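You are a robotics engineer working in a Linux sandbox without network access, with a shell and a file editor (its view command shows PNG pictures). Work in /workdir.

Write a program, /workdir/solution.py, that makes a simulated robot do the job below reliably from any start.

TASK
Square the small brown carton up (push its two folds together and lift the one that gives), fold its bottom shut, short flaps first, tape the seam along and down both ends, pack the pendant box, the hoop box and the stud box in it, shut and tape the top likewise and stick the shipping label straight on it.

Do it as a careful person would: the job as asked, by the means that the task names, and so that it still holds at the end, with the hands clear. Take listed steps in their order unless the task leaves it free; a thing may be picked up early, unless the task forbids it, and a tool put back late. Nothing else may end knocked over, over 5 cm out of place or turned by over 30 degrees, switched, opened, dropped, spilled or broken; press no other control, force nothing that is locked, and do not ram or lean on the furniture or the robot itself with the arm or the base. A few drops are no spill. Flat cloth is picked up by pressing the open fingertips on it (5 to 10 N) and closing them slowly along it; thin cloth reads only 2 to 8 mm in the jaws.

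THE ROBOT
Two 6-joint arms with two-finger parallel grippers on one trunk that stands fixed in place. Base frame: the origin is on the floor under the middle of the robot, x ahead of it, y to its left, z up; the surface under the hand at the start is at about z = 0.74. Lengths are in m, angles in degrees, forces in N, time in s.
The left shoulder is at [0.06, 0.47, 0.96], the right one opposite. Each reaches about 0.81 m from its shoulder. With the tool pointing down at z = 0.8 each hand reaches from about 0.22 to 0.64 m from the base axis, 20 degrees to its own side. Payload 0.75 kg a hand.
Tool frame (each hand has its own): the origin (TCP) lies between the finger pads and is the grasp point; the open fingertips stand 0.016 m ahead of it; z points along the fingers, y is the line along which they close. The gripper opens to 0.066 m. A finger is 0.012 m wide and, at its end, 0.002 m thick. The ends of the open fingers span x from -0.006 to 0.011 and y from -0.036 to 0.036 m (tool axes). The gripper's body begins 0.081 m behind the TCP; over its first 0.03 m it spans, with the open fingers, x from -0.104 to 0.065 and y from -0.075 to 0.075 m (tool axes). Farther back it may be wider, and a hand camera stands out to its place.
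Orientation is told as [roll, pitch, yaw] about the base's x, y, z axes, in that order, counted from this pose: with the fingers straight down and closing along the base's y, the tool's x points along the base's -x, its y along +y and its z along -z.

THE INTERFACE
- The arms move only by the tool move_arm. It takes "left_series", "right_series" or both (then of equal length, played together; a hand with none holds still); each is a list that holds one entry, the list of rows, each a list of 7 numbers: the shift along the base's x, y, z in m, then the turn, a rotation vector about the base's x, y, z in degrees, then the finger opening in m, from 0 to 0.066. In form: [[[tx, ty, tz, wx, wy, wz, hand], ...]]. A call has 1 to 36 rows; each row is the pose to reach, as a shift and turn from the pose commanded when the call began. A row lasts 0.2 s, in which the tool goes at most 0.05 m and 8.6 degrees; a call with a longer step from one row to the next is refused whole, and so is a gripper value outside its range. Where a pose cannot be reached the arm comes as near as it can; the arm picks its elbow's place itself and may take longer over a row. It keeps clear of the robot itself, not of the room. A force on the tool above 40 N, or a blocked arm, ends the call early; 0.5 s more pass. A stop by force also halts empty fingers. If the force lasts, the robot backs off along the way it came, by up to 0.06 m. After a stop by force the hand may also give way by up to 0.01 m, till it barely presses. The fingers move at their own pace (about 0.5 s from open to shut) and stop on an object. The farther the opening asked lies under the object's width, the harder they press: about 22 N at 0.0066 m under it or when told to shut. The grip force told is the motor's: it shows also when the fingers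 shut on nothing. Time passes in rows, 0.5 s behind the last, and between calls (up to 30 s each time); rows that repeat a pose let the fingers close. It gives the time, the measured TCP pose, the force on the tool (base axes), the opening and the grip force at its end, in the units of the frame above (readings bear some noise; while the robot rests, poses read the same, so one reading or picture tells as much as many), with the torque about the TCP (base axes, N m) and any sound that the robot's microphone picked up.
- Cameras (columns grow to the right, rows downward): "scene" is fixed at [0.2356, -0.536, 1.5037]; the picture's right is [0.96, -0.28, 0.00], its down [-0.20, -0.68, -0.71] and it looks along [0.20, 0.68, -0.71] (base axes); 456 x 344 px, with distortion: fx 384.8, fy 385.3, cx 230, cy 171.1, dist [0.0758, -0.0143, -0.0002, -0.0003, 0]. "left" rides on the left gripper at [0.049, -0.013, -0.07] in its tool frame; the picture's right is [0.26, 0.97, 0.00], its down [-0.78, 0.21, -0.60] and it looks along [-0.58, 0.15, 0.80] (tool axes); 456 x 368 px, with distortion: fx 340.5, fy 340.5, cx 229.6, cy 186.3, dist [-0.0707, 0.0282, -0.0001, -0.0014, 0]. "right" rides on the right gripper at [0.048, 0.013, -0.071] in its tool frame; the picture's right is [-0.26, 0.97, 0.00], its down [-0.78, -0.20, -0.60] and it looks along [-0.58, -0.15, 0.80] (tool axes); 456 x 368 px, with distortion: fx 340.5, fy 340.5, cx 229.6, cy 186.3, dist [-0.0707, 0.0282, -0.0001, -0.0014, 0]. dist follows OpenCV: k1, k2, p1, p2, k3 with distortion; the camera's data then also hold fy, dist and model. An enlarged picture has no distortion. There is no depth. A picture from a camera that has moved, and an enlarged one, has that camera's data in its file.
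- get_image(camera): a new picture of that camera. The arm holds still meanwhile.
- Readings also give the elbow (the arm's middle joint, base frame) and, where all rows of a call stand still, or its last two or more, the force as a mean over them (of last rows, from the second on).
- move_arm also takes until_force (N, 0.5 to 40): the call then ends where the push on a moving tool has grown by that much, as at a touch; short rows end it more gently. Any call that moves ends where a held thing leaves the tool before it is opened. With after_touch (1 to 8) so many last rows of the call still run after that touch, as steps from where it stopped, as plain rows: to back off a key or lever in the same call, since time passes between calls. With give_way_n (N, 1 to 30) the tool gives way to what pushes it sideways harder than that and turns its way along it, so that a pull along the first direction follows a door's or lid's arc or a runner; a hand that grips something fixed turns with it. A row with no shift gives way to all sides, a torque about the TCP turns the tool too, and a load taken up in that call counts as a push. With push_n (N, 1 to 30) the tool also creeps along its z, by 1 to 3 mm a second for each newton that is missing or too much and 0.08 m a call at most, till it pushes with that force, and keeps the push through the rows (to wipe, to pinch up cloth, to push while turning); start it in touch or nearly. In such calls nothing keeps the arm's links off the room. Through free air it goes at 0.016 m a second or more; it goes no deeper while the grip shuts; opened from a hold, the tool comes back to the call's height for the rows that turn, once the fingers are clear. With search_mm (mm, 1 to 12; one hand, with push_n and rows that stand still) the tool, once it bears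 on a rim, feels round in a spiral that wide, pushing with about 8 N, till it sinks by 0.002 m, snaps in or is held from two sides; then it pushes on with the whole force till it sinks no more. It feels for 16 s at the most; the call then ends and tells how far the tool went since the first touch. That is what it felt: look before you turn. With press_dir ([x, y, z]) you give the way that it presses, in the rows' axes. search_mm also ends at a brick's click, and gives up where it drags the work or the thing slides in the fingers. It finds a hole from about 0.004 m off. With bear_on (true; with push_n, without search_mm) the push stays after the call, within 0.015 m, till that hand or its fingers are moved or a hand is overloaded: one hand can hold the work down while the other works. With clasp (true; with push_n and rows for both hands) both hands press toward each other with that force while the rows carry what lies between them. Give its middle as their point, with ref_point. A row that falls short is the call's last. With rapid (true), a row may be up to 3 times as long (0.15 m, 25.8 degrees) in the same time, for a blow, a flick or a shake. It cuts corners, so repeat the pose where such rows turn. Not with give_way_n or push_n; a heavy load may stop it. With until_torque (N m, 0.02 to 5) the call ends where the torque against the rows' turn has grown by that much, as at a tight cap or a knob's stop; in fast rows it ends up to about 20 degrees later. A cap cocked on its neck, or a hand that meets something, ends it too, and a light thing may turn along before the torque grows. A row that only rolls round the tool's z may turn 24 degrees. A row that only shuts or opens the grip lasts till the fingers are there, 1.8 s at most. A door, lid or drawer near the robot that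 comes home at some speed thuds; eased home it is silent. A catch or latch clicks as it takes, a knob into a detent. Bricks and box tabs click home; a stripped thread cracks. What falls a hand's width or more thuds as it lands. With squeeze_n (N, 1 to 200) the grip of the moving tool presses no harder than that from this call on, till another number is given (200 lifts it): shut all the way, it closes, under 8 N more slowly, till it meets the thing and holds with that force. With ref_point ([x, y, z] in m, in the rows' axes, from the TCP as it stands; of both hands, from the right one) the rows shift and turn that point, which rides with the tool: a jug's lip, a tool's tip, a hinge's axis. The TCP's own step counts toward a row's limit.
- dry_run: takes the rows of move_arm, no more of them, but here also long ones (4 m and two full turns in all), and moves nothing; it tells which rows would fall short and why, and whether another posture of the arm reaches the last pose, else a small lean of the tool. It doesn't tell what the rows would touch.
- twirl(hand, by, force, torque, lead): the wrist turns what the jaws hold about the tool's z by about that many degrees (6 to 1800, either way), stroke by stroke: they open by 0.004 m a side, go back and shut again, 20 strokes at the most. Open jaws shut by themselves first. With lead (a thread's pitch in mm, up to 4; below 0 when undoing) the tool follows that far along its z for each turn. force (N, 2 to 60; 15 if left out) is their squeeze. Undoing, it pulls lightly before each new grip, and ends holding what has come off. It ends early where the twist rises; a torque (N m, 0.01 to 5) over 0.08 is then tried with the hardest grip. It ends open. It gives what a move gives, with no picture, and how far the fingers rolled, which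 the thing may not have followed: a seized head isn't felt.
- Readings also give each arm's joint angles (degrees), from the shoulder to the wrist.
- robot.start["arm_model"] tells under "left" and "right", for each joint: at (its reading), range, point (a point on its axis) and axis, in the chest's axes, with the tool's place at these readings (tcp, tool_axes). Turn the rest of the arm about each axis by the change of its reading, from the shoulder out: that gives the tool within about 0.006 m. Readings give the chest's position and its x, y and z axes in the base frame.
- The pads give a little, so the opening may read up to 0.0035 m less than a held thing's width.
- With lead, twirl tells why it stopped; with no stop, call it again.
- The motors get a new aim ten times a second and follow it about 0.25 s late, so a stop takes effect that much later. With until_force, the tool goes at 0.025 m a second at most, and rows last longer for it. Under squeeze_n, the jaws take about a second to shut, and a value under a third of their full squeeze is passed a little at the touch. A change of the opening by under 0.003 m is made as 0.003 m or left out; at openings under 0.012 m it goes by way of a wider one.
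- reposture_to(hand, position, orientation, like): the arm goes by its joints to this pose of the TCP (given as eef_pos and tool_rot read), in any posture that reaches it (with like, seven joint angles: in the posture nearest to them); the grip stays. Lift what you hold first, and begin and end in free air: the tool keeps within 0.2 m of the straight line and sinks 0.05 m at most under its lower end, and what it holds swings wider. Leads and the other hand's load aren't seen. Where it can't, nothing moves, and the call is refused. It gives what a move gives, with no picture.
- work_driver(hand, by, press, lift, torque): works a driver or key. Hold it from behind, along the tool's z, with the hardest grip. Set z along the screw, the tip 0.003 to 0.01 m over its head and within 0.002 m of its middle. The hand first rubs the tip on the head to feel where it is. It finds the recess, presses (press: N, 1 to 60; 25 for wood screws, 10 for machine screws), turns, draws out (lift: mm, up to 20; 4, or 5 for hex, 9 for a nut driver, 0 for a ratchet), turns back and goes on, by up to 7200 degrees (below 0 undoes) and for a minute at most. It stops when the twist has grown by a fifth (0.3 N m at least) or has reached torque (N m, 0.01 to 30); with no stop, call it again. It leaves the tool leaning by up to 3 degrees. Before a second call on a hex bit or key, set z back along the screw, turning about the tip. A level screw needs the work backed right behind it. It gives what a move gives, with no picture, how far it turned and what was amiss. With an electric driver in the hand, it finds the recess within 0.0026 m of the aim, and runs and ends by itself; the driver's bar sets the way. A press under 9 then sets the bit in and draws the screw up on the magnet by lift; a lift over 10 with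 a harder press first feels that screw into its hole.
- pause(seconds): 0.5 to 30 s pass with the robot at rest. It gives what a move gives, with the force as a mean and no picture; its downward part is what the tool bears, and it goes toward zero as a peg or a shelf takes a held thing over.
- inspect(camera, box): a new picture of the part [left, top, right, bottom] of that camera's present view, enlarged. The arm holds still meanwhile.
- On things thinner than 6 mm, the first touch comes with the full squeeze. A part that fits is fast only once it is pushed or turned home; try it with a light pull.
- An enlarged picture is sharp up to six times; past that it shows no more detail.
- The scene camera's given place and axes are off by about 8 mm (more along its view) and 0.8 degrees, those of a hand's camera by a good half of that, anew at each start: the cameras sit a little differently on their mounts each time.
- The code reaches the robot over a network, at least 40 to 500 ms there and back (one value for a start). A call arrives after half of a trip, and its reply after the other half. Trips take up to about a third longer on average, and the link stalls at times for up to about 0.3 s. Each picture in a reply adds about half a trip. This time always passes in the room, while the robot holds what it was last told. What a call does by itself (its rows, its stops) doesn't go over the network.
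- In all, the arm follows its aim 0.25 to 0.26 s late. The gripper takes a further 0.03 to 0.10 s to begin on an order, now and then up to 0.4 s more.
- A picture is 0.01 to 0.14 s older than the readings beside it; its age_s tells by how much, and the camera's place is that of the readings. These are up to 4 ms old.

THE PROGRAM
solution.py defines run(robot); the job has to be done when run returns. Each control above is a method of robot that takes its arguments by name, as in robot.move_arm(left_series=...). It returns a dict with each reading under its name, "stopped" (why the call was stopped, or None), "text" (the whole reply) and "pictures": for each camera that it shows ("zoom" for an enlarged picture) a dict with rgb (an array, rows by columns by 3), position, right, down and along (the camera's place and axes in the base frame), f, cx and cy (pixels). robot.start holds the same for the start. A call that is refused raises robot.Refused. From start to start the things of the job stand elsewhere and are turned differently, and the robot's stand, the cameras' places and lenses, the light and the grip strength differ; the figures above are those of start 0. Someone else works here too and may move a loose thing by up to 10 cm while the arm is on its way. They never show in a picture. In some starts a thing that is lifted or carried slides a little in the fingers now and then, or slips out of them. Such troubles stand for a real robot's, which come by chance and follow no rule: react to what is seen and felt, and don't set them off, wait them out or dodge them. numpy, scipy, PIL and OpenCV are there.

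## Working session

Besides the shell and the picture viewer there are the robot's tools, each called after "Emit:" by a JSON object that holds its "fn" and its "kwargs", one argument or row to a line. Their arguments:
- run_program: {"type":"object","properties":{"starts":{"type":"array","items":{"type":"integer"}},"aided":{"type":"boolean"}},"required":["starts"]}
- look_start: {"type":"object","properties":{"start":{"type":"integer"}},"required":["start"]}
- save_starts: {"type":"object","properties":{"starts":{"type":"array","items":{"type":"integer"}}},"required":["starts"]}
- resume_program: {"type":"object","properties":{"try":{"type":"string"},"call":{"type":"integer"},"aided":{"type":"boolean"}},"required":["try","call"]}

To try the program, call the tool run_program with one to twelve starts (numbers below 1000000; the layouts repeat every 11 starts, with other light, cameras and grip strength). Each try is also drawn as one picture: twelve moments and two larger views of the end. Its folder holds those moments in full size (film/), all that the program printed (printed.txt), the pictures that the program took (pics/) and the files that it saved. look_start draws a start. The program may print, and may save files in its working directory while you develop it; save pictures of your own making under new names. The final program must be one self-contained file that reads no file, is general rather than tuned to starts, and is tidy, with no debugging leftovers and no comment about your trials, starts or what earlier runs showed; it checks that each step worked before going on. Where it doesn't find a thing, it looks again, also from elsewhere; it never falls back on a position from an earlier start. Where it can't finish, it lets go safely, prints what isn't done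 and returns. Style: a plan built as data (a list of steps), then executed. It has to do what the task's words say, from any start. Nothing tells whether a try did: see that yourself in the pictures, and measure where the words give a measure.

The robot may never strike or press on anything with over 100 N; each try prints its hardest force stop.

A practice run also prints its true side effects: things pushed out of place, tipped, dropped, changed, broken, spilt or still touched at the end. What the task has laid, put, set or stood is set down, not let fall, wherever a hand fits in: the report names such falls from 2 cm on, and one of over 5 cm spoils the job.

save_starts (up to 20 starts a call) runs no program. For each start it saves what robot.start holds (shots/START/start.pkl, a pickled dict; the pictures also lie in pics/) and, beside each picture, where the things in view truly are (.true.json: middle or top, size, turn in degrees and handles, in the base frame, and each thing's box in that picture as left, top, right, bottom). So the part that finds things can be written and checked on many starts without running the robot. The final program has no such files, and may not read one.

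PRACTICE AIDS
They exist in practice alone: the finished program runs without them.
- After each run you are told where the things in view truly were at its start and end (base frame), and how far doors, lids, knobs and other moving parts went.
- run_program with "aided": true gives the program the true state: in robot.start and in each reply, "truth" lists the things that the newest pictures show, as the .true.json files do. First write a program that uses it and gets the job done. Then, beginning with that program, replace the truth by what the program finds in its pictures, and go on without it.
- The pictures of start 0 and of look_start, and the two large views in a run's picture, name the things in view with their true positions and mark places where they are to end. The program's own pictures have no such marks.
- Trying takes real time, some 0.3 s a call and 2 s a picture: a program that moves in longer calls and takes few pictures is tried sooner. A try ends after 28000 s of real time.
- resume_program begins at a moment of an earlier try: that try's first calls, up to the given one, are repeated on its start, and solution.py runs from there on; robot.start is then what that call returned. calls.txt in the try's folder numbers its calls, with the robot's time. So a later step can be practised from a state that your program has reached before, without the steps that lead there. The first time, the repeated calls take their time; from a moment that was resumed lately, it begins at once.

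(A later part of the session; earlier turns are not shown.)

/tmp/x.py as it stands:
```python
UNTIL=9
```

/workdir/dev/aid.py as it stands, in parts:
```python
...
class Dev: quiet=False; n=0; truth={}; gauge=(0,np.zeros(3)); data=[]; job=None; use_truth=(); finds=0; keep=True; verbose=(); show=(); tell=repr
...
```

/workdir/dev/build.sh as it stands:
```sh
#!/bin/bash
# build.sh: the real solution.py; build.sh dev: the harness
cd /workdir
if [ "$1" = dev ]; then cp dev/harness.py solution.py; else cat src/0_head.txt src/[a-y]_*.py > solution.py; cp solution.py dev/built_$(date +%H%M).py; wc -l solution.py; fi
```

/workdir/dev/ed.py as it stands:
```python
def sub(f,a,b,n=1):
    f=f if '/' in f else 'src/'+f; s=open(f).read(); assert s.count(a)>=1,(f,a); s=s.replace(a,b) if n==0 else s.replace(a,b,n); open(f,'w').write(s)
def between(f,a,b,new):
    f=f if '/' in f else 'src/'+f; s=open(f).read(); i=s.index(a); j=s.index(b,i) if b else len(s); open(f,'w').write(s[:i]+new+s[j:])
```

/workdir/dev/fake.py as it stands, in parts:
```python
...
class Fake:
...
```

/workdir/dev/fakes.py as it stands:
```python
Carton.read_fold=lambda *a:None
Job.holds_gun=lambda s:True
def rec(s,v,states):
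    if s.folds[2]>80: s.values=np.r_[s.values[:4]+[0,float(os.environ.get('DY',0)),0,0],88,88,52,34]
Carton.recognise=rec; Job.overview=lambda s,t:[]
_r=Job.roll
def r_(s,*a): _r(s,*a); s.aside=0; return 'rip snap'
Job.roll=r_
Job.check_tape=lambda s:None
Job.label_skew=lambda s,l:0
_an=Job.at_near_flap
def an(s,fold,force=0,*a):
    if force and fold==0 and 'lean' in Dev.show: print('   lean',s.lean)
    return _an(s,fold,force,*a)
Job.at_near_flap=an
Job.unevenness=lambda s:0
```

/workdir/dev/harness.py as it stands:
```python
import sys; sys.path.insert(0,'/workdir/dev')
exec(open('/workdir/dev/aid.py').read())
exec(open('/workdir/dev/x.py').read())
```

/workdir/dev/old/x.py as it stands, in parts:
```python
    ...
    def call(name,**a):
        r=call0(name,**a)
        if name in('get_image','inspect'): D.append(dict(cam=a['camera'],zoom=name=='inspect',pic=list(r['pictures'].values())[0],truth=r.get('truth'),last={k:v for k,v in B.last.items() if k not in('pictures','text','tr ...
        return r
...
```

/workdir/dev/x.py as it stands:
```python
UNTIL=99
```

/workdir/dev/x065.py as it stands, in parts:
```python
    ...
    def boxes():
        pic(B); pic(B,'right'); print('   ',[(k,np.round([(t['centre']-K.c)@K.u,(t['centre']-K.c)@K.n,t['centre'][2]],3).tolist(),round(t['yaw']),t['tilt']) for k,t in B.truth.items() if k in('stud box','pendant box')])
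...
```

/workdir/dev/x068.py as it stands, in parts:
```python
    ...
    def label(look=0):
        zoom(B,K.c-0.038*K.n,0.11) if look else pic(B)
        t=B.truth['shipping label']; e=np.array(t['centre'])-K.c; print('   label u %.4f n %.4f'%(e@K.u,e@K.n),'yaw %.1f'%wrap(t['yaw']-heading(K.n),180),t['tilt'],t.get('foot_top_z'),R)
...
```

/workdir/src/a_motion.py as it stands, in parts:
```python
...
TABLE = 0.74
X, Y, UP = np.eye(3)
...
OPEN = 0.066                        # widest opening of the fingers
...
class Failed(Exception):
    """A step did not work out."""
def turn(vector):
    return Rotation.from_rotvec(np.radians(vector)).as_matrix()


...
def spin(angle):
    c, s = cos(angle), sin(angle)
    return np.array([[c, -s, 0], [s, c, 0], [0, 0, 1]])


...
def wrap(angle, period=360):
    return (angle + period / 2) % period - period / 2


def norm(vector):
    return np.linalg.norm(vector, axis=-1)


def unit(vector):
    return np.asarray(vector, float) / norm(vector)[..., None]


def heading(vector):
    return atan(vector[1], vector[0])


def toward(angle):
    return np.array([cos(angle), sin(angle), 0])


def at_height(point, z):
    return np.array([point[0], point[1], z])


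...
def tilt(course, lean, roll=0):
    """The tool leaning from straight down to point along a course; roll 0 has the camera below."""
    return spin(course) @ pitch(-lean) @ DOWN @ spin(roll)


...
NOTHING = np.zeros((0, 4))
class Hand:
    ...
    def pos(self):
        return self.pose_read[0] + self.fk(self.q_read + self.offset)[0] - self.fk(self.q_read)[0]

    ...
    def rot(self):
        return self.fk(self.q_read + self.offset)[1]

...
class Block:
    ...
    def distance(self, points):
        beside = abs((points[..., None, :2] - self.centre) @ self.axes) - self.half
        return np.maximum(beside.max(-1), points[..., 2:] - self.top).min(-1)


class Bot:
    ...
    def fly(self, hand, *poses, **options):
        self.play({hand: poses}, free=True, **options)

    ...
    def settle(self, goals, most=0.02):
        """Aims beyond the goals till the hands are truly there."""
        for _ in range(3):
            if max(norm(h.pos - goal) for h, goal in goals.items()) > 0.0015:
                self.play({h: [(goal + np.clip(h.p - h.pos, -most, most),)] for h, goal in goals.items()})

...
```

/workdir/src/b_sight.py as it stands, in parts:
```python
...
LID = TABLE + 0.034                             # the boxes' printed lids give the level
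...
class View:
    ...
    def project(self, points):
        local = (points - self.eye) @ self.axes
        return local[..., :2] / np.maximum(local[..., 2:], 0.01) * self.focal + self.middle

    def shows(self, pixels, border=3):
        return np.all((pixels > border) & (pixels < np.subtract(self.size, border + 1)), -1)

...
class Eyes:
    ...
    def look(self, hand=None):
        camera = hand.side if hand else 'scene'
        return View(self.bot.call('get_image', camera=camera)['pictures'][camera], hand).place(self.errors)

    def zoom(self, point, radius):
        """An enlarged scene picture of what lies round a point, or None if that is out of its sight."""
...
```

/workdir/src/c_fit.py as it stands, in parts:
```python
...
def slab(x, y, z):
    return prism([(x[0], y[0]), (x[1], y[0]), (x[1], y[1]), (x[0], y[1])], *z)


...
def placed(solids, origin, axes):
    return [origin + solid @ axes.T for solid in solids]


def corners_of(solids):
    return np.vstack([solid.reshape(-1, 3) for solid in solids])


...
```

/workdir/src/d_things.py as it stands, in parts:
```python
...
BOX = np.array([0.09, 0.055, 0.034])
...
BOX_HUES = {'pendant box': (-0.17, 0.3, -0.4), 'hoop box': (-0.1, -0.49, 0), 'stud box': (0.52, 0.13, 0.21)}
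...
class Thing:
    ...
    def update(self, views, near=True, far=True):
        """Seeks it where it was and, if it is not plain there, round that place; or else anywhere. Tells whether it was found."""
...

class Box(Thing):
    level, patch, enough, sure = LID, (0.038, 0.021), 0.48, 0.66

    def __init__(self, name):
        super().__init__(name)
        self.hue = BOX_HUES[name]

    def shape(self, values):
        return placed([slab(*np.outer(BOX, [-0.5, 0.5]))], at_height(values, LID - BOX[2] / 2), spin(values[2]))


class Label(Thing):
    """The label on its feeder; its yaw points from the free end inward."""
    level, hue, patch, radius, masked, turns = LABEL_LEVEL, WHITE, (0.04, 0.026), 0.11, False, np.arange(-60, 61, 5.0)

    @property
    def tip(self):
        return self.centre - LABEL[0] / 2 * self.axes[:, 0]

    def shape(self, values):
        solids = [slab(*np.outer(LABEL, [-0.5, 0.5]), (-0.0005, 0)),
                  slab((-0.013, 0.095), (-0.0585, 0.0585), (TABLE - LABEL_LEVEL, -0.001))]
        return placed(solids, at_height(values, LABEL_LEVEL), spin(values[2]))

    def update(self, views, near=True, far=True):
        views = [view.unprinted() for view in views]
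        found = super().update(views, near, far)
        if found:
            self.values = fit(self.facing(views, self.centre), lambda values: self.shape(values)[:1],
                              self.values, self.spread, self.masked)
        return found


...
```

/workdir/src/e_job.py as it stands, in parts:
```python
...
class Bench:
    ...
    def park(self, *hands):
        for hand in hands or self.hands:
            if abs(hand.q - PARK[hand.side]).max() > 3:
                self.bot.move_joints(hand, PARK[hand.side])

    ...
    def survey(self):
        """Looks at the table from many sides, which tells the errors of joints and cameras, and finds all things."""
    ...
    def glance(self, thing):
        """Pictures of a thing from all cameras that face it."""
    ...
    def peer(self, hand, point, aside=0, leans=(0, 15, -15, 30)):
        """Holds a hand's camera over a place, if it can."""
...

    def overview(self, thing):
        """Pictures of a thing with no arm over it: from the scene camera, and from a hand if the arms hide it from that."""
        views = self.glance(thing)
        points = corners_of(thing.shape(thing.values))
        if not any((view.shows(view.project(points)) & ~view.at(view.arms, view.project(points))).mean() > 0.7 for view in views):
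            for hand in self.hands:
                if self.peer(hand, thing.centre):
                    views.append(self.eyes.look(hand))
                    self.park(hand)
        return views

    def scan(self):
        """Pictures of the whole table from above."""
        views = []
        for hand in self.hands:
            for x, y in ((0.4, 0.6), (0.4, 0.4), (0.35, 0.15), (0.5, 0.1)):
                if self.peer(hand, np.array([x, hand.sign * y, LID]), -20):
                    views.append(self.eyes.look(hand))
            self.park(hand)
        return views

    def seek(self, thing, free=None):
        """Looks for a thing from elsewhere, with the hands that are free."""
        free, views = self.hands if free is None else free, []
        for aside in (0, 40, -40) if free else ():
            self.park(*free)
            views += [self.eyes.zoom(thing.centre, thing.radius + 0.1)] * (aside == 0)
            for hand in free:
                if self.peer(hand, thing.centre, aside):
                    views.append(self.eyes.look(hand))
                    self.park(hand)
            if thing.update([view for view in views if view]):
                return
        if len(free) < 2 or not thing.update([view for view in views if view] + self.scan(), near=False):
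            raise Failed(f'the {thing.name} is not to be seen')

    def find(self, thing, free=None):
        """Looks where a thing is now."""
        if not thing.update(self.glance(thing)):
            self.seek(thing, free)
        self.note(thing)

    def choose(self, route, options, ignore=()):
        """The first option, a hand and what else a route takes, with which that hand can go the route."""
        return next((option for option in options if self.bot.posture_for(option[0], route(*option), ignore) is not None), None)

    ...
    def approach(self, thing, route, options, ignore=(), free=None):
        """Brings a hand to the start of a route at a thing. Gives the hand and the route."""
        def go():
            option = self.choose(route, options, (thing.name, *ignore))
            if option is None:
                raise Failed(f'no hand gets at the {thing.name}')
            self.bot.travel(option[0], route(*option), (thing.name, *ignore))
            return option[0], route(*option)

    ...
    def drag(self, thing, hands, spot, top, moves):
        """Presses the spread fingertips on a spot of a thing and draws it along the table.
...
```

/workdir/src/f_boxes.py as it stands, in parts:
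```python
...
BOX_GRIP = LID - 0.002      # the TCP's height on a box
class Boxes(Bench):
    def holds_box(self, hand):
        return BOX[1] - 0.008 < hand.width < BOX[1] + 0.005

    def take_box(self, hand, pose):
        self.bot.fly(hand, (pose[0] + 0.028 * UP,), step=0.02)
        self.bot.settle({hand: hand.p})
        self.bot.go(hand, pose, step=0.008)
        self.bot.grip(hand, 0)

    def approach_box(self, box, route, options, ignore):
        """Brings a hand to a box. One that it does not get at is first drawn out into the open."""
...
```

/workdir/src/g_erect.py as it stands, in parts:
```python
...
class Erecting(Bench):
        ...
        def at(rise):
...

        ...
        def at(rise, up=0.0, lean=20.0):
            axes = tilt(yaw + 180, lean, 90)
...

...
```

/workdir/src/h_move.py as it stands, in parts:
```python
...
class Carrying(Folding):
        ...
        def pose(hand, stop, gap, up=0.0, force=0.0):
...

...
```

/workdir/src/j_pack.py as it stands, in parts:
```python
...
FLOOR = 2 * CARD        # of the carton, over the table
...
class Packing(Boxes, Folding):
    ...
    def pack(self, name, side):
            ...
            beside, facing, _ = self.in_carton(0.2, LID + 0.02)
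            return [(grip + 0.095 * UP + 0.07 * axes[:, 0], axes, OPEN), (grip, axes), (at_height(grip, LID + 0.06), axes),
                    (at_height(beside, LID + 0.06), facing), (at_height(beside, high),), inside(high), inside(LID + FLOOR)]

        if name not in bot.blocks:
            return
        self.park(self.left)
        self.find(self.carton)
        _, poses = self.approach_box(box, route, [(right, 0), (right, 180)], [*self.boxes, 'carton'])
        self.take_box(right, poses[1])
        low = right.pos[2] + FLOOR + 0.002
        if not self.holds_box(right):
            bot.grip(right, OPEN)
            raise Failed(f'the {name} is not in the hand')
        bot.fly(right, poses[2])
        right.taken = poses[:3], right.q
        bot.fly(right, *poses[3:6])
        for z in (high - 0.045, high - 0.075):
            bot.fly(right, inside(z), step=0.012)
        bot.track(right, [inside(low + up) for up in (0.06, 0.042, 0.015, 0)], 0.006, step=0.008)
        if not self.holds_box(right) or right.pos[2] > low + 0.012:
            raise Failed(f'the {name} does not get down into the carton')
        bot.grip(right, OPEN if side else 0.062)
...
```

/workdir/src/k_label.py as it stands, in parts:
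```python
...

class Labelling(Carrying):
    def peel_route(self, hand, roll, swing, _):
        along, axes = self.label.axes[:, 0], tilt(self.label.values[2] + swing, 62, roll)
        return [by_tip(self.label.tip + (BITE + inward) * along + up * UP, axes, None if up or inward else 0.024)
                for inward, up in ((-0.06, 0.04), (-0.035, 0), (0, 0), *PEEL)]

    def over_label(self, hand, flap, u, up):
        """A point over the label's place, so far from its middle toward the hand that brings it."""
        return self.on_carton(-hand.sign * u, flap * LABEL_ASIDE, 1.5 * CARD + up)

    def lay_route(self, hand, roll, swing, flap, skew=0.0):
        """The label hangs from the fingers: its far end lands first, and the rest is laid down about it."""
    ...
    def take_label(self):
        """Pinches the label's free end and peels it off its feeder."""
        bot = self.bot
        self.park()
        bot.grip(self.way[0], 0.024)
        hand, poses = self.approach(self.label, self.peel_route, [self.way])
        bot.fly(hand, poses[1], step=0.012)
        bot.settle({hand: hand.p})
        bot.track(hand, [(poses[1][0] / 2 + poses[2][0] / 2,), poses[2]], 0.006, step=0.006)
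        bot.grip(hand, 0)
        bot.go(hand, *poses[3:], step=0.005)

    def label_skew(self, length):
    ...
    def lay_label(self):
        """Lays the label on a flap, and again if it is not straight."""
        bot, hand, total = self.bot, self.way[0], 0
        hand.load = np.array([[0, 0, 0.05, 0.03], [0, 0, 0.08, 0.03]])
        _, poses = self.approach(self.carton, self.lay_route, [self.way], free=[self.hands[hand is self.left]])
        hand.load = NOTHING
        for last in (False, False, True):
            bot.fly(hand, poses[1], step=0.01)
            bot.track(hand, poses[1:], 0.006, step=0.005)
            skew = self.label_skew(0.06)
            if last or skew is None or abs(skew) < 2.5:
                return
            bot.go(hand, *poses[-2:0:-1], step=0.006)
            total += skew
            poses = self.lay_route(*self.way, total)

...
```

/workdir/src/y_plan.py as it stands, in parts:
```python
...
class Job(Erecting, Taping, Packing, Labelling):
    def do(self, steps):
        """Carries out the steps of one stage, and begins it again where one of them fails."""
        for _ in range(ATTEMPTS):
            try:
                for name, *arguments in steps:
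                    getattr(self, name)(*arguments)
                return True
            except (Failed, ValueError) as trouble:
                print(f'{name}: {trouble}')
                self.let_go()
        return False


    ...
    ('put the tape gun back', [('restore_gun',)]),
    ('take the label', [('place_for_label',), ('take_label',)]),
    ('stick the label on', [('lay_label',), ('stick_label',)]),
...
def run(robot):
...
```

```bash
cd /workdir && cat > /tmp/e2.py <<'EOF'
exec(open('dev/ed.py').read())
between('d_things.py','class Box(Thing):','class Label(Thing):','''class Box(Thing):
    size, level, patch, enough, sure = BOX, LID, (0.038, 0.021), 0.48, 0.66

    def __init__(self, name):
        super().__init__(name)
        self.hue = BOX_HUES[name]

    def shape(self, values):
        return placed([slab(*np.outer(self.size, [-0.5, 0.5]))], at_height(values, TABLE + self.size[2] / 2), spin(values[2]))


class TippedBox(Box):
    """A box that has got onto its long side."""
    size, level, patch = BOX[[0, 2, 1]], TABLE + BOX[1], (0.038, 0.011)

    def underside(self, views):
        """The way in which its bottom faces: that is plain, and the lid is printed."""
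        def mottled(out):
            spots = np.array(list(itertools.product(np.linspace(-0.032, 0.032, 25), [0], np.linspace(-0.043, -0.012, 13))))
            points = self.centre + BOX[2] / 2 * out + spots @ self.axes.T
            faces = [view for view in views if unit(view.eye - self.centre) @ out > 0.3
                     and np.all(view.shows(view.project(points)) & ~view.at(view.arms, view.project(points)))]
            return np.median([view.at(view.tones, view.project(points))[:, 0].std() for view in faces] or 0.05)

        return min(self.axes[:, 1], -self.axes[:, 1], key=mottled)


''')
between('e_job.py','    def overview(self, thing):','    def scan(self):','''    def peers(self, thing, hands, aside=0):
        """Pictures of a thing from those hands that can be held over it, one after the other."""
        views = []
        for hand in hands:
            if self.peer(hand, thing.centre, aside):
                views.append(self.eyes.look(hand))
                self.park(hand)
        return views

    def overview(self, thing):
        """Pictures of a thing with no arm over it: from the scene camera, and from a hand if the arms hide it from that."""
        views = self.glance(thing)
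        points = corners_of(thing.shape(thing.values))
        if not any((view.shows(view.project(points)) & ~view.at(view.arms, view.project(points))).mean() > 0.7 for view in views):
            views += self.peers(thing, self.hands)
        return views

''')
sub('e_job.py','''            views += [self.eyes.zoom(thing.centre, thing.radius + 0.1)] * (aside == 0)
            for hand in free:
                if self.peer(hand, thing.centre, aside):
                    views.append(self.eyes.look(hand))
                    self.park(hand)
''','''            views += [self.eyes.zoom(thing.centre, thing.radius + 0.1)] * (aside == 0) + self.peers(thing, free, aside)
''')
between('f_boxes.py','    def take_box(self, hand, pose):',None,'''    def grips_box(self, hand, pose):
        """Goes down round a box and shuts the fingers, unless one lands on the lid. Without the box it goes up again."""
        bot = self.bot
        bot.fly(hand, (pose[0] + 0.028 * UP,), step=0.02)
        bot.settle({hand: hand.p})
        bot.go(hand, pose, step=0.008)
        if hand.pos[2] < pose[0][2] + 0.008:
            bot.grip(hand, 0)
            if self.holds_box(hand):
                return True
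            bot.grip(hand, OPEN)
        bot.fly(hand, (pose[0] + 0.08 * UP,))
        return False

    def lays_flat(self, box):
        """Looks whether a box has got onto its side, and if so rolls it back onto its bottom."""
        def route(hand, way, lean):
            axes, edge = tilt(tipped.values[2] + way, lean), at_height(tipped.centre, TABLE) + BOX[2] / 2 * out
            rolls = [turn(angle * np.cross(UP, out)) for angle in (0, 15, 30, 45)]
            poses = [(edge + roll @ (tipped.centre - edge), roll @ axes) for roll in rolls]
            return [(tipped.centre + 0.06 * UP, axes, OPEN), *poses, (poses[-1][0] + 0.06 * rolls[-1] @ UP, poses[-1][1])]

        self.park()
        views = self.glance(box) + [view for aside in (0, 40, -40) for view in self.peers(box, self.hands, aside)]
        tipped = TippedBox(box.name)
        tipped.values = box.values
        box.update(views)
        if not tipped.update(views) or tipped.quality < box.quality:
            return False
        out = tipped.underside(views)
        options = list(itertools.product(self.hands[::-1], (0, 180), (0, 15, -15, 28)))
        hand, (_, grip, *rolling, away) = self.approach(tipped, route, options, self.boxes)
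        self.bot.go(hand, grip, step=0.008)
        self.bot.grip(hand, BOX[2] - 0.003)
        self.bot.go(hand, *rolling, step=0.006, swing=4)
        self.bot.grip(hand, 0.055)
        self.bot.go(hand, away, step=0.005)
        box.values = tipped.values + np.r_[(BOX[1] + BOX[2]) / 2 * out[:2], 0]
        self.park(hand)
        self.find(box)
        return True

    def take_box(self, box, route, options, ignore):
        """Grips a box and gives the route. If that fails, the box is laid flat or drawn out into the open."""
        for attempt in range(4):
            try:
                hand, poses = self.approach(box, route, options, ignore)
            except Failed:
                hand = None
            if hand and self.grips_box(hand, poses[1]):
                return poses
            if (attempt or not hand) and not self.lays_flat(box):
                way = np.array([self.lane[0], np.clip(box.values[1], -0.6, -0.1), LID]) - box.centre
                self.drag(box, self.hands[::-1], np.zeros(3), LID, [way.clip(-0.07, 0.07)])
        raise Failed(f'the {box.name} does not get into the hand')

    def relay_spot(self, box):
        """A bare spot at which the left hand can leave a box for the right one."""
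        def room(spot):
            blocks = [block for name, block in self.bot.blocks.items() if name not in ('table', box.name)]
            return min(0.065, *[block.distance(at_height(spot, TABLE)) for block in blocks])

        return max((np.array([self.edge + 0.12, y]) for y in np.arange(0, -0.17, -0.02)), key=room)

    def move_box(self, box, goal):
        """Carries a box low over the table and sets it down lengthwise to the robot's side."""
        def route(hand, way, lean, roll, end):
            axes = tilt(box.values[2] + way, lean, roll)
            grip, low = at_height(box.centre, BOX_GRIP), BOX_GRIP + 0.019
            return [(grip + 0.08 * UP + 0.04 * axes[:, 0], axes, OPEN), (grip, axes), (at_height(grip, low), axes),
                    (at_height(via, low), tilt(end, lean, roll)), (at_height(stop, low),), (at_height(stop, BOX_GRIP),)]

        def options(hand):
            return [(hand, way, lean, roll, end) for lean in (0, 15, 28) for roll in (0, 180) for way in (0, 180)
                    for end in (90, -90)]

        ignore = (*self.boxes, 'label', 'carton')
        for _ in range(6):
            if norm(box.centre - at_height(goal, LID)) < 0.02 and abs(wrap(box.values[2] - 90, 180)) < 15:
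                return
            beside = box.centre + np.outer([-0.055, 0.055], box.axes[:, 1])
            if self.bot.blocks['label'].distance(beside).min() < 0.005:
                self.drag(box, self.hands[::-1], np.zeros(3), LID, [-0.06 * self.label.axes[:, 0]])
                continue
            hand, via, stop = self.right, self.lane, goal
            if self.choose(route, options(hand), ignore) is None:
                self.park(self.right)
                hand, stop = self.left, self.relay_spot(box)
                via = stop * [1, 0]
            poses = self.take_box(box, route, options(hand), ignore)
            try:
                height = hand.pos[2]
                self.bot.fly(hand, *poses[2:5], step=0.025)
                self.bot.go(hand, (at_height(hand.p, height + 0.001),), step=0.005)
                box.values = np.r_[stop, 90]
            except Failed:
                box.values = np.r_[hand.pos[:2], heading(hand.rot[:, 1]) - 90]
            self.bot.grip(hand, OPEN)
            self.bot.fly(hand, (hand.p + 0.08 * UP,))
            self.find(box)
            if hand is self.left:
                self.park(hand)
        raise Failed(f'the {box.name} does not get out of the way')

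    def clear_boxes(self):
        """Lines the boxes up at the right, to make room for the carton."""
        for y, name in zip((-0.6, -0.49, -0.38), self.queue):
            self.move_box(self.boxes[name], np.array([self.lane[0], y]))
        self.park()
''')
sub('j_pack.py','''        _, poses = self.approach_box(box, route, [(right, 0), (right, 180)], [*self.boxes, 'carton'])
        self.take_box(right, poses[1])
        low = right.pos[2] + FLOOR + 0.002
        if not self.holds_box(right):
            bot.grip(right, OPEN)
            raise Failed(f'the {name} is not in the hand')
''','''        poses = self.take_box(box, route, [(right, 0), (right, 180)], [*self.boxes, 'carton'])
        low = right.pos[2] + FLOOR + 0.002
''')
EOF
python3 /tmp/e2.py; grep -n "move_box\|approach_box\|take_box" src/*.py
```

```text
src/f_boxes.py:54:    def take_box(self, box, route, options, ignore):
src/f_boxes.py:76:    def move_box(self, box, goal):
src/f_boxes.py:101:            poses = self.take_box(box, route, options(hand), ignore)
src/f_boxes.py:119:            self.move_box(self.boxes[name], np.array([self.lane[0], y]))
src/j_pack.py:43:        poses = self.take_box(box, route, [(right, 0), (right, 180)], [*self.boxes, 'carton'])
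```

```bash
cd /workdir && cat > /tmp/e3.py <<'EOF'
exec(open('dev/ed.py').read())
sub('f_boxes.py','''                self.drag(box, self.hands[::-1], np.zeros(3), LID, [way.clip(-0.07, 0.07)])
''','''                way[1] *= abs(way[0]) < 0.07
                self.drag(box, self.hands[::-1], np.zeros(3), LID, [way.clip(-0.07, 0.07)])
''')
sub('k_label.py','''class Labelling(Carrying):
''','''class Labelling(Carrying):
    peeled = False

''')
sub('k_label.py','''        bot = self.bot
        self.park()
        bot.grip(self.way[0], 0.024)
''','''        if self.peeled:
            return
        bot = self.bot
        self.park()
        bot.grip(self.way[0], 0.024)
''')
sub('k_label.py','''        bot.go(hand, *poses[3:], step=0.005)
''','''        self.peeled = True
        bot.go(hand, *poses[3:], step=0.005)

    def bring_label(self):
        """Brings the label over its place, and gives the route on which it is laid."""
        hand = self.way[0]
        hand.load = np.array([[0, 0, 0.05, 0.03], [0, 0, 0.08, 0.03]])
        _, poses = self.approach(self.carton, self.lay_route, [self.way], free=[self.hands[hand is self.left]])
        hand.load = NOTHING
        return poses

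    def check_feeder(self):
        if self.label.update(self.glance(self.label), far=False):
            self.peeled = False
            raise Failed('the label is still on its feeder')
''')
sub('k_label.py','''        hand.load = np.array([[0, 0, 0.05, 0.03], [0, 0, 0.08, 0.03]])
        _, poses = self.approach(self.carton, self.lay_route, [self.way], free=[self.hands[hand is self.left]])
        hand.load = NOTHING
        for last in''','''        poses = self.bring_label()
        for last in''')
sub('y_plan.py',"[('place_for_label',), ('take_label',)]","[('place_for_label',), ('take_label',), ('bring_label',), ('check_feeder',)]")
sub('y_plan.py',"except (Failed, ValueError) as trouble:","except Exception as trouble:")
EOF
python3 /tmp/e3.py; echo 'Job.check_feeder=lambda s:None' >> dev/fakes.py; for k in 0 1 2 3 4 5 6 7 8 9 10; do (python3 dev/fake.py $k 2>&1 | grep -E "^--|STOP|END|RETRY|clear_boxes|label|Error|calls|pack" | cut -c1-220 > /tmp/fk_$k.txt) & done; wait; cat /tmp/fk_{0,1,2,3,4,5,6,7,8,9,10}.txt; nproc
```

```text
-- 0 edge 0.245 tip [ 0.487 -0.066] leaflet 0.62 display 0.49
END t 0
   calls 621 rows 1753 pics 115 249s
-- 1 edge 0.200 tip [ 0.487 -0.116] leaflet 0.62 display 0.44
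   place_for_packing {'both:35 l tape gun': 1}
END t 0
   calls 629 rows 1747 pics 117 271s
-- 2 edge 0.290 tip [ 0.578 -0.075] leaflet 0.62 display 0.53
END t 0
   calls 632 rows 1783 pics 115 306s
-- 3 edge 0.230 tip [ 0.565 -0.042] leaflet 0.62 display 0.47
END t 0
   calls 639 rows 1792 pics 114 272s
-- 4 edge 0.200 tip [0.542 0.067] leaflet 0.62 display 0.44
   place_for_label {'both:35 l table': 2}
END t 0
   calls 677 rows 1834 pics 126 276s
-- 5 edge 0.180 tip [ 0.47  -0.053] leaflet 0.62 display 0.44
   place_for_packing {'both:35 l tape gun': 2}
END t 0
   calls 646 rows 1786 pics 119 287s
-- 6 edge 0.265 tip [ 0.58  -0.067] leaflet 0.62 display 0.51
   place_for_packing {'both:35 l tape gun': 1}
END t 0
   calls 629 rows 1768 pics 117 286s
-- 7 edge 0.200 tip [ 0.527 -0.06 ] leaflet 0.62 display 0.44
   place_for_packing {'both:35 l tape gun': 1}
END t 0
   calls 653 rows 1793 pics 117 278s
-- 8 edge 0.200 tip [0.543 0.041] leaflet 0.62 display 0.44
END t 0
   calls 676 rows 1827 pics 126 283s
-- 9 edge 0.225 tip [0.613 0.081] leaflet 0.62 display 0.47
   place_for_label {'both:35 l table': 3}
END t 0
   calls 655 rows 1799 pics 118 267s
-- 10 edge 0.165 tip [0.52  0.001] leaflet 0.59 display 0.44
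   place_for_packing {'both:35 l tape gun': 1}
   place_for_label {'both:35 l tape gun': 2, 'both:35 l table': 1}
END t 0
   calls 660 rows 1833 pics 122 286s
2
```

```bash
cd /workdir && cat > dev/x_tipped.py <<'EOF'
Dev.verbose=('lays_flat','grips_box')
_us=TippedBox.underside
def us(s,views):
    for out in (s.axes[:,1],-s.axes[:,1]):
        spots = np.array(list(itertools.product(np.linspace(-0.032, 0.032, 25), [0], np.linspace(-0.043, -0.012, 13))))
        points = s.centre + BOX[2] / 2 * out + spots @ s.axes.T
        print('  face',out,[(round(float(unit(v.eye-s.centre)@out),2),int((v.shows(v.project(points))&~v.at(v.arms,v.project(points))).mean()*100),round(float(v.at(v.tones,v.project(points))[:,0].std()),3)) for v in views if unit(v.eye-s.centre)@out>0])
    r=_us(s,views); print('  underside',r); return r
TippedBox.underside=us
def C(tag='',look=True):
    Dev.job.bot.call('get_image',camera='scene'); t=T_('hoop box'); print(tag,t['centre'],t['yaw'],t['tilt'])
def run_(robot):
    job=Dev.job=Job(robot)
    b=job.boxes['hoop box']
    def upd(views, near=True, far=True):
        b.values=np.array([0.306,0.011,84.]); b.quality=1; return True
    b.update=upd; job.survey(); del b.update
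    job.queue=['stud box','pendant box','hoop box']
    print('END',job.do([('clear_boxes',)]))
EOF
cp dev/x_tipped.py dev/x.py; dev/build.sh dev
```

```text
(no output)
```

Emit:
{"fn": "resume_program", "kwargs": {
  "try": "138_start1030",
  "call": 175,
  "aided": true
}}

```text
start 1030: the program ran to its end; ended at 1150 s after 453 calls; force stops 0; side effects: none; picture: runs/139_start1030/film.png
truly, at the start (base frame, m): pendant box middle [0.26, -0.044, 0.757], turned 0.0 degrees; small brown carton inside top [0.33, 0.275, 0.818], turned -90.0 degrees; hoop box middle [0.549, 0.082, 0.757], turned -180.0 degrees; stud box middle [0.413, -0.146, 0.757], turned 34.0 degrees; shipping label middle [0.563, -0.05, 0.815], turned -90.0 degrees; small brown carton left wall middle [0.37, 0.3, 0.748], turned to 2.0 degrees (shut 90.0, open 0.0); small brown carton left top flap middle [0.45, 0.3, 0.748], turned to 0.0 degrees (shut 90.0, open 0.0); small brown carton left bottom flap middle [0.29, 0.3, 0.748], turned to 0.0 degrees (shut 90.0, open 0.0); small brown carton front top flap middle [0.454, 0.275, 0.742], turned to 0.0 degrees (shut 90.0, open 0.0); small brown carton front bottom flap middle [0.286, 0.275, 0.742], turned to 0.0 degrees (shut 90.0, open 0.0); small brown carton back bottom flap middle [0.286, 0.125, 0.751], turned to 0.0 degrees (shut 90.0, open 0.0); small brown carton right wall middle [0.37, 0.1, 0.744], turned to 2.0 degrees (shut 90.0, open 0.0); small brown carton back wall middle [0.37, 0.125, 0.751], turned to 178.0 degrees (shut 90.0, open 0.0); red tape gun middle [0.404, 0.504, 0.769], turned 10.0 degrees; small brown carton back top flap middle [0.454, 0.125, 0.751], turned to 0.0 degrees (shut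 90.0, open 0.0); small brown carton right top flap middle [0.45, 0.1, 0.744], turned to -0.0 degrees (shut 90.0, open 0.0)
truly, at the end (base frame, m): pendant box middle [0.314, -0.482, 0.757], turned 92.0 degrees; small brown carton inside top [0.349, 0.287, 0.822], turned -88.0 degrees; hoop box middle [0.348, 0.004, 0.772], turned 80.0 degrees; stud box middle [0.317, -0.594, 0.757], turned 91.0 degrees; shipping label middle [0.563, -0.05, 0.815], turned -90.0 degrees; red tape gun middle [0.404, 0.504, 0.769], turned 10.0 degrees; small brown carton left bottom flap middle [0.308, 0.313, 0.753], turned to -0.0 degrees (shut 90.0, open 0.0); small brown carton front bottom flap middle [0.305, 0.288, 0.746], turned to 0.4 degrees (shut 90.0, open 0.0); small brown carton left wall middle [0.388, 0.316, 0.753], turned to 2.0 degrees (shut 90.0, open 0.0); small brown carton left top flap middle [0.468, 0.319, 0.753], turned to 0.0 degrees (shut 90.0, open 0.0); small brown carton back bottom flap middle [0.31, 0.138, 0.749], turned to 0.4 degrees (shut 90.0, open 0.0); hook bar middle [0.497, -0.52, 0.748], turned -90.0 degrees; small brown carton back wall middle [0.394, 0.141, 0.749], turned to 178.0 degrees (shut 90.0, open 0.0)
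truly, parts that move: small brown carton left wall turns from 90 (shut) to 0 (open) degrees: 2 at the start, 2 to 2 on the way, 2 at the end; small brown carton left top flap turns from 90 (shut) to 0 (open) degrees: 0 at the start, 0 to 0 on the way, 0 at the end; small brown carton left bottom flap turns from 90 (shut) to 0 (open) degrees: 0 at the start, 0 to 0 on the way, -0 at the end; small brown carton front top flap turns from 90 (shut) to 0 (open) degrees: 0 at the start, 0 to 0 on the way, -0 at the end; small brown carton front bottom flap turns from 90 (shut) to 0 (open) degrees: 0 at the start, 0 to 0.4 on the way, 0.4 at the end; small brown carton back bottom flap turns from 90 (shut) to 0 (open) degrees: 0 at the start, 0 to 0.4 on the way, 0.4 at the end; small brown carton right wall turns from 90 (shut) to 0 (open) degrees: 2 at the start, 2 to 2 on the way, 2 at the end; small brown carton back wall turns from 90 (shut) to 0 (open) degrees: 178 at the start, 178 to 178 on the way, 178 at the end
END False
```

```bash
cd /workdir && cut -c1-230 runs/139_start1030/log.txt | head -60
```

```text
  f6 hoop b sr q0.52 [0.324 0.008] [82] err [18, -3, -2] 2s
88 grips_:15 r [0.323 0.01  0.807] lag [-1  2  7] F [ -6 -13   1] w 0.0659 | [0.306 0.011 0.772] 84.0 90
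92 settle(3) {r [0.324 0.009 0.801] lag [ 1  0 -4] F [-1 -2 -5] w 0.0659: array([0.324, 0.008, 0.8  ])} | [0.306 0.011 0.772] 84.0 90
94 grips_:17 r [0.324 0.008 0.771] lag [ 0  1 -1] F [1 2 2] w 0.0659 | [0.306 0.011 0.772] 84.0 90
96 grips_:19 r [0.324 0.008 0.77 ] lag [ 0  0 -2] F [1 2 6] w 0.0328 | [0.318 0.009 0.772] 82.0 90
98 grips_:22 r [0.324 0.008 0.769] lag [ 0  0 -3] F [1 2 2] w 0.0659 | [0.318 0.009 0.772] 82.0 89
100 grips_:23 r [0.324 0.007 0.849] lag [ 0 -1 -3] F [-1 -1 -4] w 0.0659 | [0.318 0.009 0.772] 82.0 89
  f7 hoop b sr q0.47 NOT FOUND [0.324 0.008] [82] err [6, -1, 0] 2s
  f8 hoop b slr q0.29 NOT FOUND [0.324 0.008] [82] err [6, -1, 0] 3s
  f9 hoop b slrlr q0.38 NOT FOUND [0.324 0.008] [82] err [6, -1, 0] 4s
  f10 hoop b slrlrlr q0.37 NOT FOUND [0.324 0.008] [82] err [6, -1, 0] 5s
  f12 hoop b slrlrlr q0.37 NOT FOUND [0.324 0.008] [82] err [6, -1, 0] 6s
  f13 hoop b slrlrlr q0.72 [0.324 0.002] [81] err [6, -7, -1] 1s
  face [-0.987  0.163  0.   ] [(0.39, 0, 0.057), (0.31, 1, 0.103), (0.26, 0, 0.107), (0.48, 61, 0.158), (0.48, 57, 0.146)]
  face [ 0.987 -0.163 -0.   ] [(0.06, 100, 0.06), (0.01, 100, 0.19)]
  underside [-0.987  0.163  0.   ]
clear_boxes: no hand gets at the hoop box
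  f14 hoop b sr q0.53 [0.335 0.005] [81] err [17, -4, -1] 2s
192 grips_:15 r [0.33  0.005 0.8  ] lag [-4  1  0] F [ -6 -13   1] w 0.0659 | [0.318 0.009 0.772] 82.0 89
196 settle(3) {r [0.334 0.003 0.799] lag [ 1 -2 -4] F [ 4  6 -5] w 0.0659: array([0.335, 0.005, 0.8  ])} | [0.318 0.009 0.772] 82.0 90
198 grips_:17 r [0.335 0.004 0.769] lag [ 0 -1 -3] F [-5 -8  2] w 0.0659 | [0.318 0.009 0.772] 82.0 90
200 grips_:19 r [0.335 0.004 0.768] lag [ 1 -1 -4] F [-3 -4  4] w 0.0328 | [0.33  0.007 0.772] 80.0 89
202 grips_:22 r [0.337 0.004 0.769] lag [ 2 -1 -3] F [1 1 1] w 0.0659 | [0.329 0.007 0.772] 80.0 90
204 grips_:23 r [0.337 0.005 0.849] lag [ 2  0 -3] F [-1 -1 -4] w 0.0659 | [0.329 0.007 0.772] 80.0 90
  f15 hoop b sr q0.46 NOT FOUND [0.335 0.005] [81] err [6, -2, 1] 2s
  f16 hoop b slr q0.26 NOT FOUND [0.335 0.005] [81] err [6, -2, 1] 3s
  f17 hoop b slrlr q0.38 NOT FOUND [0.335 0.005] [81] err [6, -2, 1] 5s
  f18 hoop b slrlrlr q0.33 NOT FOUND [0.335 0.005] [81] err [6, -2, 1] 6s
  f20 hoop b slrlrlr q0.37 NOT FOUND [0.335 0.005] [81] err [6, -2, 1] 5s
  f21 hoop b slrlrlr q0.70 [0.335 0.001] [79] err [6, -6, -1] 1s
  face [-0.982  0.189  0.   ] [(0.37, 0, 0.047), (0.33, 3, 0.101), (0.27, 0, 0.111), (0.49, 52, 0.15), (0.01, 100, 0.199), (0.48, 40, 0.147)]
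  face [ 0.982 -0.189 -0.   ] [(0.06, 100, 0.062)]
  underside [-0.982  0.189  0.   ]
clear_boxes: no hand gets at the hoop box
  f22 hoop b sr q0.50 [0.346 0.003] [80] err [17, -4, 0] 2s
295 grips_:15 r [0.343 0.002 0.8  ] lag [-3  0  0] F [ -6 -14   1] w 0.0659 | [0.329 0.007 0.772] 80.0 90
299 settle(3) {r [0.344 0.001 0.798] lag [-2 -1 -7] F [-1 -2 -5] w 0.0659: array([0.346, 0.003, 0.8  ])} | [0.329 0.007 0.772] 80.0 90
301 grips_:17 r [0.346 0.004 0.771] lag [ 0  1 -1] F [1 0 3] w 0.0659 | [0.329 0.007 0.772] 80.0 90
303 grips_:19 r [0.345 0.005 0.77 ] lag [-1  2 -2] F [4 7 5] w 0.0328 | [0.338 0.006 0.772] 80.0 90
305 grips_:22 r [0.344 0.003 0.768] lag [-2  0 -4] F [-4 -8  2] w 0.0659 | [0.338 0.006 0.772] 80.0 90
307 grips_:23 r [0.345 0.004 0.849] lag [-1  2 -3] F [ 0  0 -4] w 0.0659 | [0.338 0.006 0.772] 80.0 90
  f23 hoop b sr q0.49 [0.354 0.002] [80] err [16, -4, 0] 2s
313 grips_:15 r [0.353 0.003 0.8  ] lag [-1  1  0] F [ -8 -14   2] w 0.0659 | [0.338 0.006 0.772] 80.0 90
317 settle(3) {r [0.354 0.001 0.799] lag [ 1 -2 -4] F [-4 -8 -2] w 0.0659: array([0.354, 0.002, 0.8  ])} | [0.338 0.006 0.772] 80.0 90
319 grips_:17 r [0.355 0.003 0.772] lag [1 1 0] F [0 2 4] w 0.0659 | [0.338 0.006 0.772] 80.0 90
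321 grips_:19 r [0.354 0.002 0.77 ] lag [ 0  0 -2] F [1 4 4] w 0.0328 | [0.348 0.004 0.772] 80.0 90
323 grips_:22 r [0.355 0.002 0.77 ] lag [ 1  0 -2] F [1 3 2] w 0.0659 | [0.348 0.004 0.772] 80.0 90
325 grips_:23 r [0.355 0.001 0.849] lag [ 1 -1 -3] F [ 0  1 -4] w 0.0659 | [0.348 0.004 0.772] 80.0 90
  f24 hoop b slrlrlr q0.35 NOT FOUND [0.354 0.002] [80] err [6, -2, 0] 4s
  f25 hoop b slrlrlr q0.70 [ 0.354 -0.003] [78] err [6, -7, -2] 1s
  face [-0.978  0.209  0.   ] [(0.37, 0, 0.017), (0.34, 0, 0.13), (0.27, 0, 0.121), (0.49, 68, 0.164), (0.04, 100, 0.198), (0.49, 54, 0.159)]
  face [ 0.978 -0.209 -0.   ] [(0.06, 100, 0.096)]
  underside [-0.978  0.209  0.   ]
clear_boxes: no hand gets at the hoop box
  f26 hoop b sr q0.45 NOT FOUND [0.354 0.002] [80] err [6, -2, 0] 2s
  f27 hoop b slr q0.31 NOT FOUND [0.354 0.002] [80] err [6, -2, 0] 3s
  f28 hoop b slrlr q0.32 NOT FOUND [0.354 0.002] [80] err [6, -2, 0] 5s
  f29 hoop b slrlrlr q0.34 NOT FOUND [0.354 0.002] [80] err [6, -2, 0] 6s
  f31 hoop b slrlrlr q0.34 NOT FOUND [0.354 0.002] [80] err [6, -2, 0] 6s
  f32 hoop b slrlrlr q0.73 [ 0.354 -0.003] [78] err [6, -7, -2] 1s
```

```bash
cd /workdir && cat > dev/rollmap.py <<'EOF'
import sys
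sys.argv=sys.argv[:1]
exec(open('/workdir/dev/fake.py').read())
UNTIL=0
F=Fake(7); run(F); J=Dev.job; J.park()
def route(hand, way, lean, swing, c, yaw, sg):
    out=sg*toward(yaw+90+swing); top=at_height(c,TABLE+BOX[1])
    axes, edge = tilt(yaw + way, lean), at_height(c, TABLE) + BOX[2] / 2 * out
    rolls = [turn(angle * np.cross(UP, out)) for angle in (0, 15, 30, 42)]
    poses = [(edge + roll @ (top - edge), roll @ spin(swing) @ axes) for roll in rolls]
    return [(top + 0.06 * UP, axes, OPEN), (top,axes), *poses, (poses[-1][0] + 0.05 * rolls[-1] @ UP, poses[-1][1])]
for c in [(.315,-.55),(.315,-.38),(.32,-.2),(.32,0),(.45,-.15),(.45,.1)]:
    row=[]
    for yaw in (0,45,90,135):
        for sg in (1,-1):
            t=time.time(); opts=[(h,w,l,s,c,yaw,sg) for s in (0,45,-45,90,-90,180) for h in J.hands[::-1] for w in (0,180) for l in (0,15,-15,28)]
            o=J.choose(route,opts,[*J.boxes,'carton']); row.append('-' if o is None else f'{o[0].side[0]}{o[2]}/{o[3]}')
    print(c,row)
EOF
python3 dev/rollmap.py
```

```text
clear_boxes: 'hoop box'
clear_boxes: 'hoop box'
clear_boxes: 'hoop box'
clear_boxes: 'hoop box'
END False
(0.315, -0.55) ['r0/0', 'r0/0', 'r-15/0', 'r28/0', 'r-15/45', 'r-15/45', 'r-15/0', 'r-15/0']
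(0.315, -0.38) ['r0/0', 'r0/0', 'r-15/0', 'r28/0', 'r15/45', 'r0/45', 'r15/0', 'r0/0']
(0.32, -0.2) ['r0/0', 'r0/0', 'r-15/0', 'r15/0', 'r15/45', 'r0/0', 'r15/0', 'r0/0']
(0.32, 0) ['l0/0', 'r0/0', 'l28/0', 'r0/0', 'r28/45', 'r28/0', 'r28/0', 'l0/0']
(0.45, -0.15) ['r0/45', 'r0/0', 'r0/0', 'r0/-45', 'r0/0', 'r0/-90', 'r15/0', 'r0/90']
(0.45, 0.1) ['l0/0', 'l0/-45', 'l0/0', 'l0/90', 'l0/0', 'l0/45', 'l0/0', 'l0/0']
```

```bash
cd /workdir && cat > /tmp/e4.py <<'EOF'
exec(open('dev/ed.py').read())
between('f_boxes.py','        def route(hand, way, lean):\n            axes, edge','        self.park()\n        views','''        def route(swing, hand, way, lean):
            top, axes, back = tipped.centre, tilt(tipped.values[2] + way, lean), spin(swing) @ out
            edge, swung = at_height(top, TABLE) + BOX[2] / 2 * back, spin(swing) @ axes
            rolls = [turn(angle * np.cross(UP, back)) for angle in (0, 15, 30, 42)]
            rolling = [(edge + roll @ (top - edge), roll @ swung) for roll in rolls]
            return [(top + 0.06 * UP, axes, OPEN), (top, axes), (top + 0.015 * UP,), (None, swung), *rolling,
                    (rolling[-1][0] + 0.05 * rolls[-1] @ UP,)]

''')
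sub('f_boxes.py','def route(swing, hand, way, lean):','def route(hand, swing, way, lean):')
sub('f_boxes.py','''        options = list(itertools.product(self.hands[::-1], (0, 180), (0, 15, -15, 28)))
        hand, (_, grip, *rolling, away) = self.approach(tipped, route, options, self.boxes)
''','''        options = list(itertools.product(self.hands[::-1], (0, 45, -45, 90, -90), (0, 180), (0, 15, -15, 28)))
        hand, (_, grip, *rolling, away) = self.approach(tipped, route, options, [*self.boxes, 'carton'])
''')
sub('f_boxes.py','''        self.bot.grip(hand, BOX[2] - 0.003)
        self.bot.go(hand, *rolling, step=0.006, swing=4)
''','''        self.bot.grip(hand, 0)
        self.bot.go(hand, *rolling, step=0.006, swing=4)
''')
sub('f_boxes.py','''        box.values = tipped.values + np.r_[(BOX[1] + BOX[2]) / 2 * out[:2], 0]
''','''        box.values = np.r_[hand.pos[:2] / 2 + tipped.values[:2] / 2, heading(hand.rot[:, 1]) - 90]
''')
sub('d_things.py','''            faces = [view for view in views if unit(view.eye - self.centre) @ out > 0.3
                     and np.all(view.shows(view.project(points)) & ~view.at(view.arms, view.project(points)))]
''','''            faces = [view for view in views if unit(view.eye - self.centre) @ out > 0.3 and view.shows(view.project(points)).all()]
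''')
EOF
python3 /tmp/e4.py; sed -n '/def lays_flat/,/def take_box/p' src/f_boxes.py
```

```text
    def lays_flat(self, box):
        """Looks whether a box has got onto its side, and if so rolls it back onto its bottom."""
        def route(hand, swing, way, lean):
            top, axes, back = tipped.centre, tilt(tipped.values[2] + way, lean), spin(swing) @ out
            edge, swung = at_height(top, TABLE) + BOX[2] / 2 * back, spin(swing) @ axes
            rolls = [turn(angle * np.cross(UP, back)) for angle in (0, 15, 30, 42)]
            rolling = [(edge + roll @ (top - edge), roll @ swung) for roll in rolls]
            return [(top + 0.06 * UP, axes, OPEN), (top, axes), (top + 0.015 * UP,), (None, swung), *rolling,
                    (rolling[-1][0] + 0.05 * rolls[-1] @ UP,)]

        self.park()
        views = self.glance(box) + [view for aside in (0, 40, -40) for view in self.peers(box, self.hands, aside)]
        tipped = TippedBox(box.name)
        tipped.values = box.values
        box.update(views)
        if not tipped.update(views) or tipped.quality < box.quality:
            return False
        out = tipped.underside(views)
        options = list(itertools.product(self.hands[::-1], (0, 45, -45, 90, -90), (0, 180), (0, 15, -15, 28)))
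        hand, (_, grip, *rolling, away) = self.approach(tipped, route, options, [*self.boxes, 'carton'])
        self.bot.go(hand, grip, step=0.008)
        self.bot.grip(hand, 0)
        self.bot.go(hand, *rolling, step=0.006, swing=4)
        self.bot.grip(hand, 0.055)
        self.bot.go(hand, away, step=0.005)
        box.values = np.r_[hand.pos[:2] / 2 + tipped.values[:2] / 2, heading(hand.rot[:, 1]) - 90]
        self.park(hand)
        self.find(box)
        return True

    def take_box(self, box, route, options, ignore):
```

```bash
cd /workdir && cat > /tmp/e5.py <<'EOF'
exec(open('dev/ed.py').read())
sub('f_boxes.py','''        box.values = np.r_[hand.pos[:2] / 2 + tipped.values[:2] / 2, heading(hand.rot[:, 1]) - 90]
''','')
sub('f_boxes.py','''        self.bot.grip(hand, 0.055)
''','''        box.values = np.r_[hand.pos[:2], heading(hand.rot[:, 1]) - 90]
        self.bot.grip(hand, 0.055)
''')
EOF
python3 /tmp/e5.py
```

```text
(no output)
```

Emit:
{"fn": "resume_program", "kwargs": {
  "try": "138_start1030",
  "call": 175,
  "aided": true
}}

```text
start 1030: the program ran to its end; ended at 731 s after 226 calls; force stops 0; side effects: none; picture: runs/140_start1030/film.png
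truly, at the start (base frame, m): pendant box middle [0.26, -0.044, 0.757], turned 0.0 degrees; small brown carton inside top [0.33, 0.275, 0.818], turned -90.0 degrees; hoop box middle [0.549, 0.082, 0.757], turned -180.0 degrees; stud box middle [0.413, -0.146, 0.757], turned 34.0 degrees; shipping label middle [0.563, -0.05, 0.815], turned -90.0 degrees; small brown carton left wall middle [0.37, 0.3, 0.748], turned to 2.0 degrees (shut 90.0, open 0.0); small brown carton left top flap middle [0.45, 0.3, 0.748], turned to 0.0 degrees (shut 90.0, open 0.0); small brown carton left bottom flap middle [0.29, 0.3, 0.748], turned to 0.0 degrees (shut 90.0, open 0.0); small brown carton front top flap middle [0.454, 0.275, 0.742], turned to 0.0 degrees (shut 90.0, open 0.0); small brown carton front bottom flap middle [0.286, 0.275, 0.742], turned to 0.0 degrees (shut 90.0, open 0.0); small brown carton back bottom flap middle [0.286, 0.125, 0.751], turned to 0.0 degrees (shut 90.0, open 0.0); small brown carton right wall middle [0.37, 0.1, 0.744], turned to 2.0 degrees (shut 90.0, open 0.0); small brown carton back wall middle [0.37, 0.125, 0.751], turned to 178.0 degrees (shut 90.0, open 0.0); red tape gun middle [0.404, 0.504, 0.769], turned 10.0 degrees; small brown carton back top flap middle [0.454, 0.125, 0.751], turned to 0.0 degrees (shut 90.0, open 0.0); small brown carton right top flap middle [0.45, 0.1, 0.744], turned to -0.0 degrees (shut 90.0, open 0.0)
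truly, at the end (base frame, m): pendant box middle [0.314, -0.482, 0.757], turned 92.0 degrees; small brown carton inside top [0.348, 0.291, 0.818], turned -87.0 degrees; hoop box middle [0.314, -0.379, 0.757], turned 93.0 degrees; stud box middle [0.317, -0.594, 0.757], turned 91.0 degrees; shipping label middle [0.563, -0.05, 0.815], turned -90.0 degrees; red tape gun middle [0.404, 0.504, 0.769], turned 10.0 degrees; small brown carton left bottom flap middle [0.307, 0.314, 0.748], turned to -0.0 degrees (shut 90.0, open 0.0); small brown carton front bottom flap middle [0.304, 0.289, 0.742], turned to 0.4 degrees (shut 90.0, open 0.0); small brown carton left wall middle [0.387, 0.318, 0.748], turned to 2.0 degrees (shut 90.0, open 0.0); small brown carton left top flap middle [0.467, 0.322, 0.748], turned to 0.0 degrees (shut 90.0, open 0.0); hook bar middle [0.497, -0.52, 0.748], turned -90.0 degrees; small brown carton back bottom flap middle [0.311, 0.139, 0.751], turned to 0.4 degrees (shut 90.0, open 0.0)
truly, parts that move: small brown carton left wall turns from 90 (shut) to 0 (open) degrees: 2 at the start, 2 to 2 on the way, 2 at the end; small brown carton left top flap turns from 90 (shut) to 0 (open) degrees: 0 at the start, 0 to 0 on the way, 0 at the end; small brown carton left bottom flap turns from 90 (shut) to 0 (open) degrees: 0 at the start, 0 to 0 on the way, -0 at the end; small brown carton front top flap turns from 90 (shut) to 0 (open) degrees: 0 at the start, 0 to 0 on the way, -0 at the end; small brown carton front bottom flap turns from 90 (shut) to 0 (open) degrees: 0 at the start, 0 to 0.4 on the way, 0.4 at the end; small brown carton back bottom flap turns from 90 (shut) to 0 (open) degrees: 0 at the start, 0 to 0.4 on the way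, 0.4 at the end; small brown carton right wall turns from 90 (shut) to 0 (open) degrees: 2 at the start, 2 to 2 on the way, 2 at the end; small brown carton back wall turns from 90 (shut) to 0 (open) degrees: 178 at the start, 178 to 178 on the way, 178 at the end
END True
```

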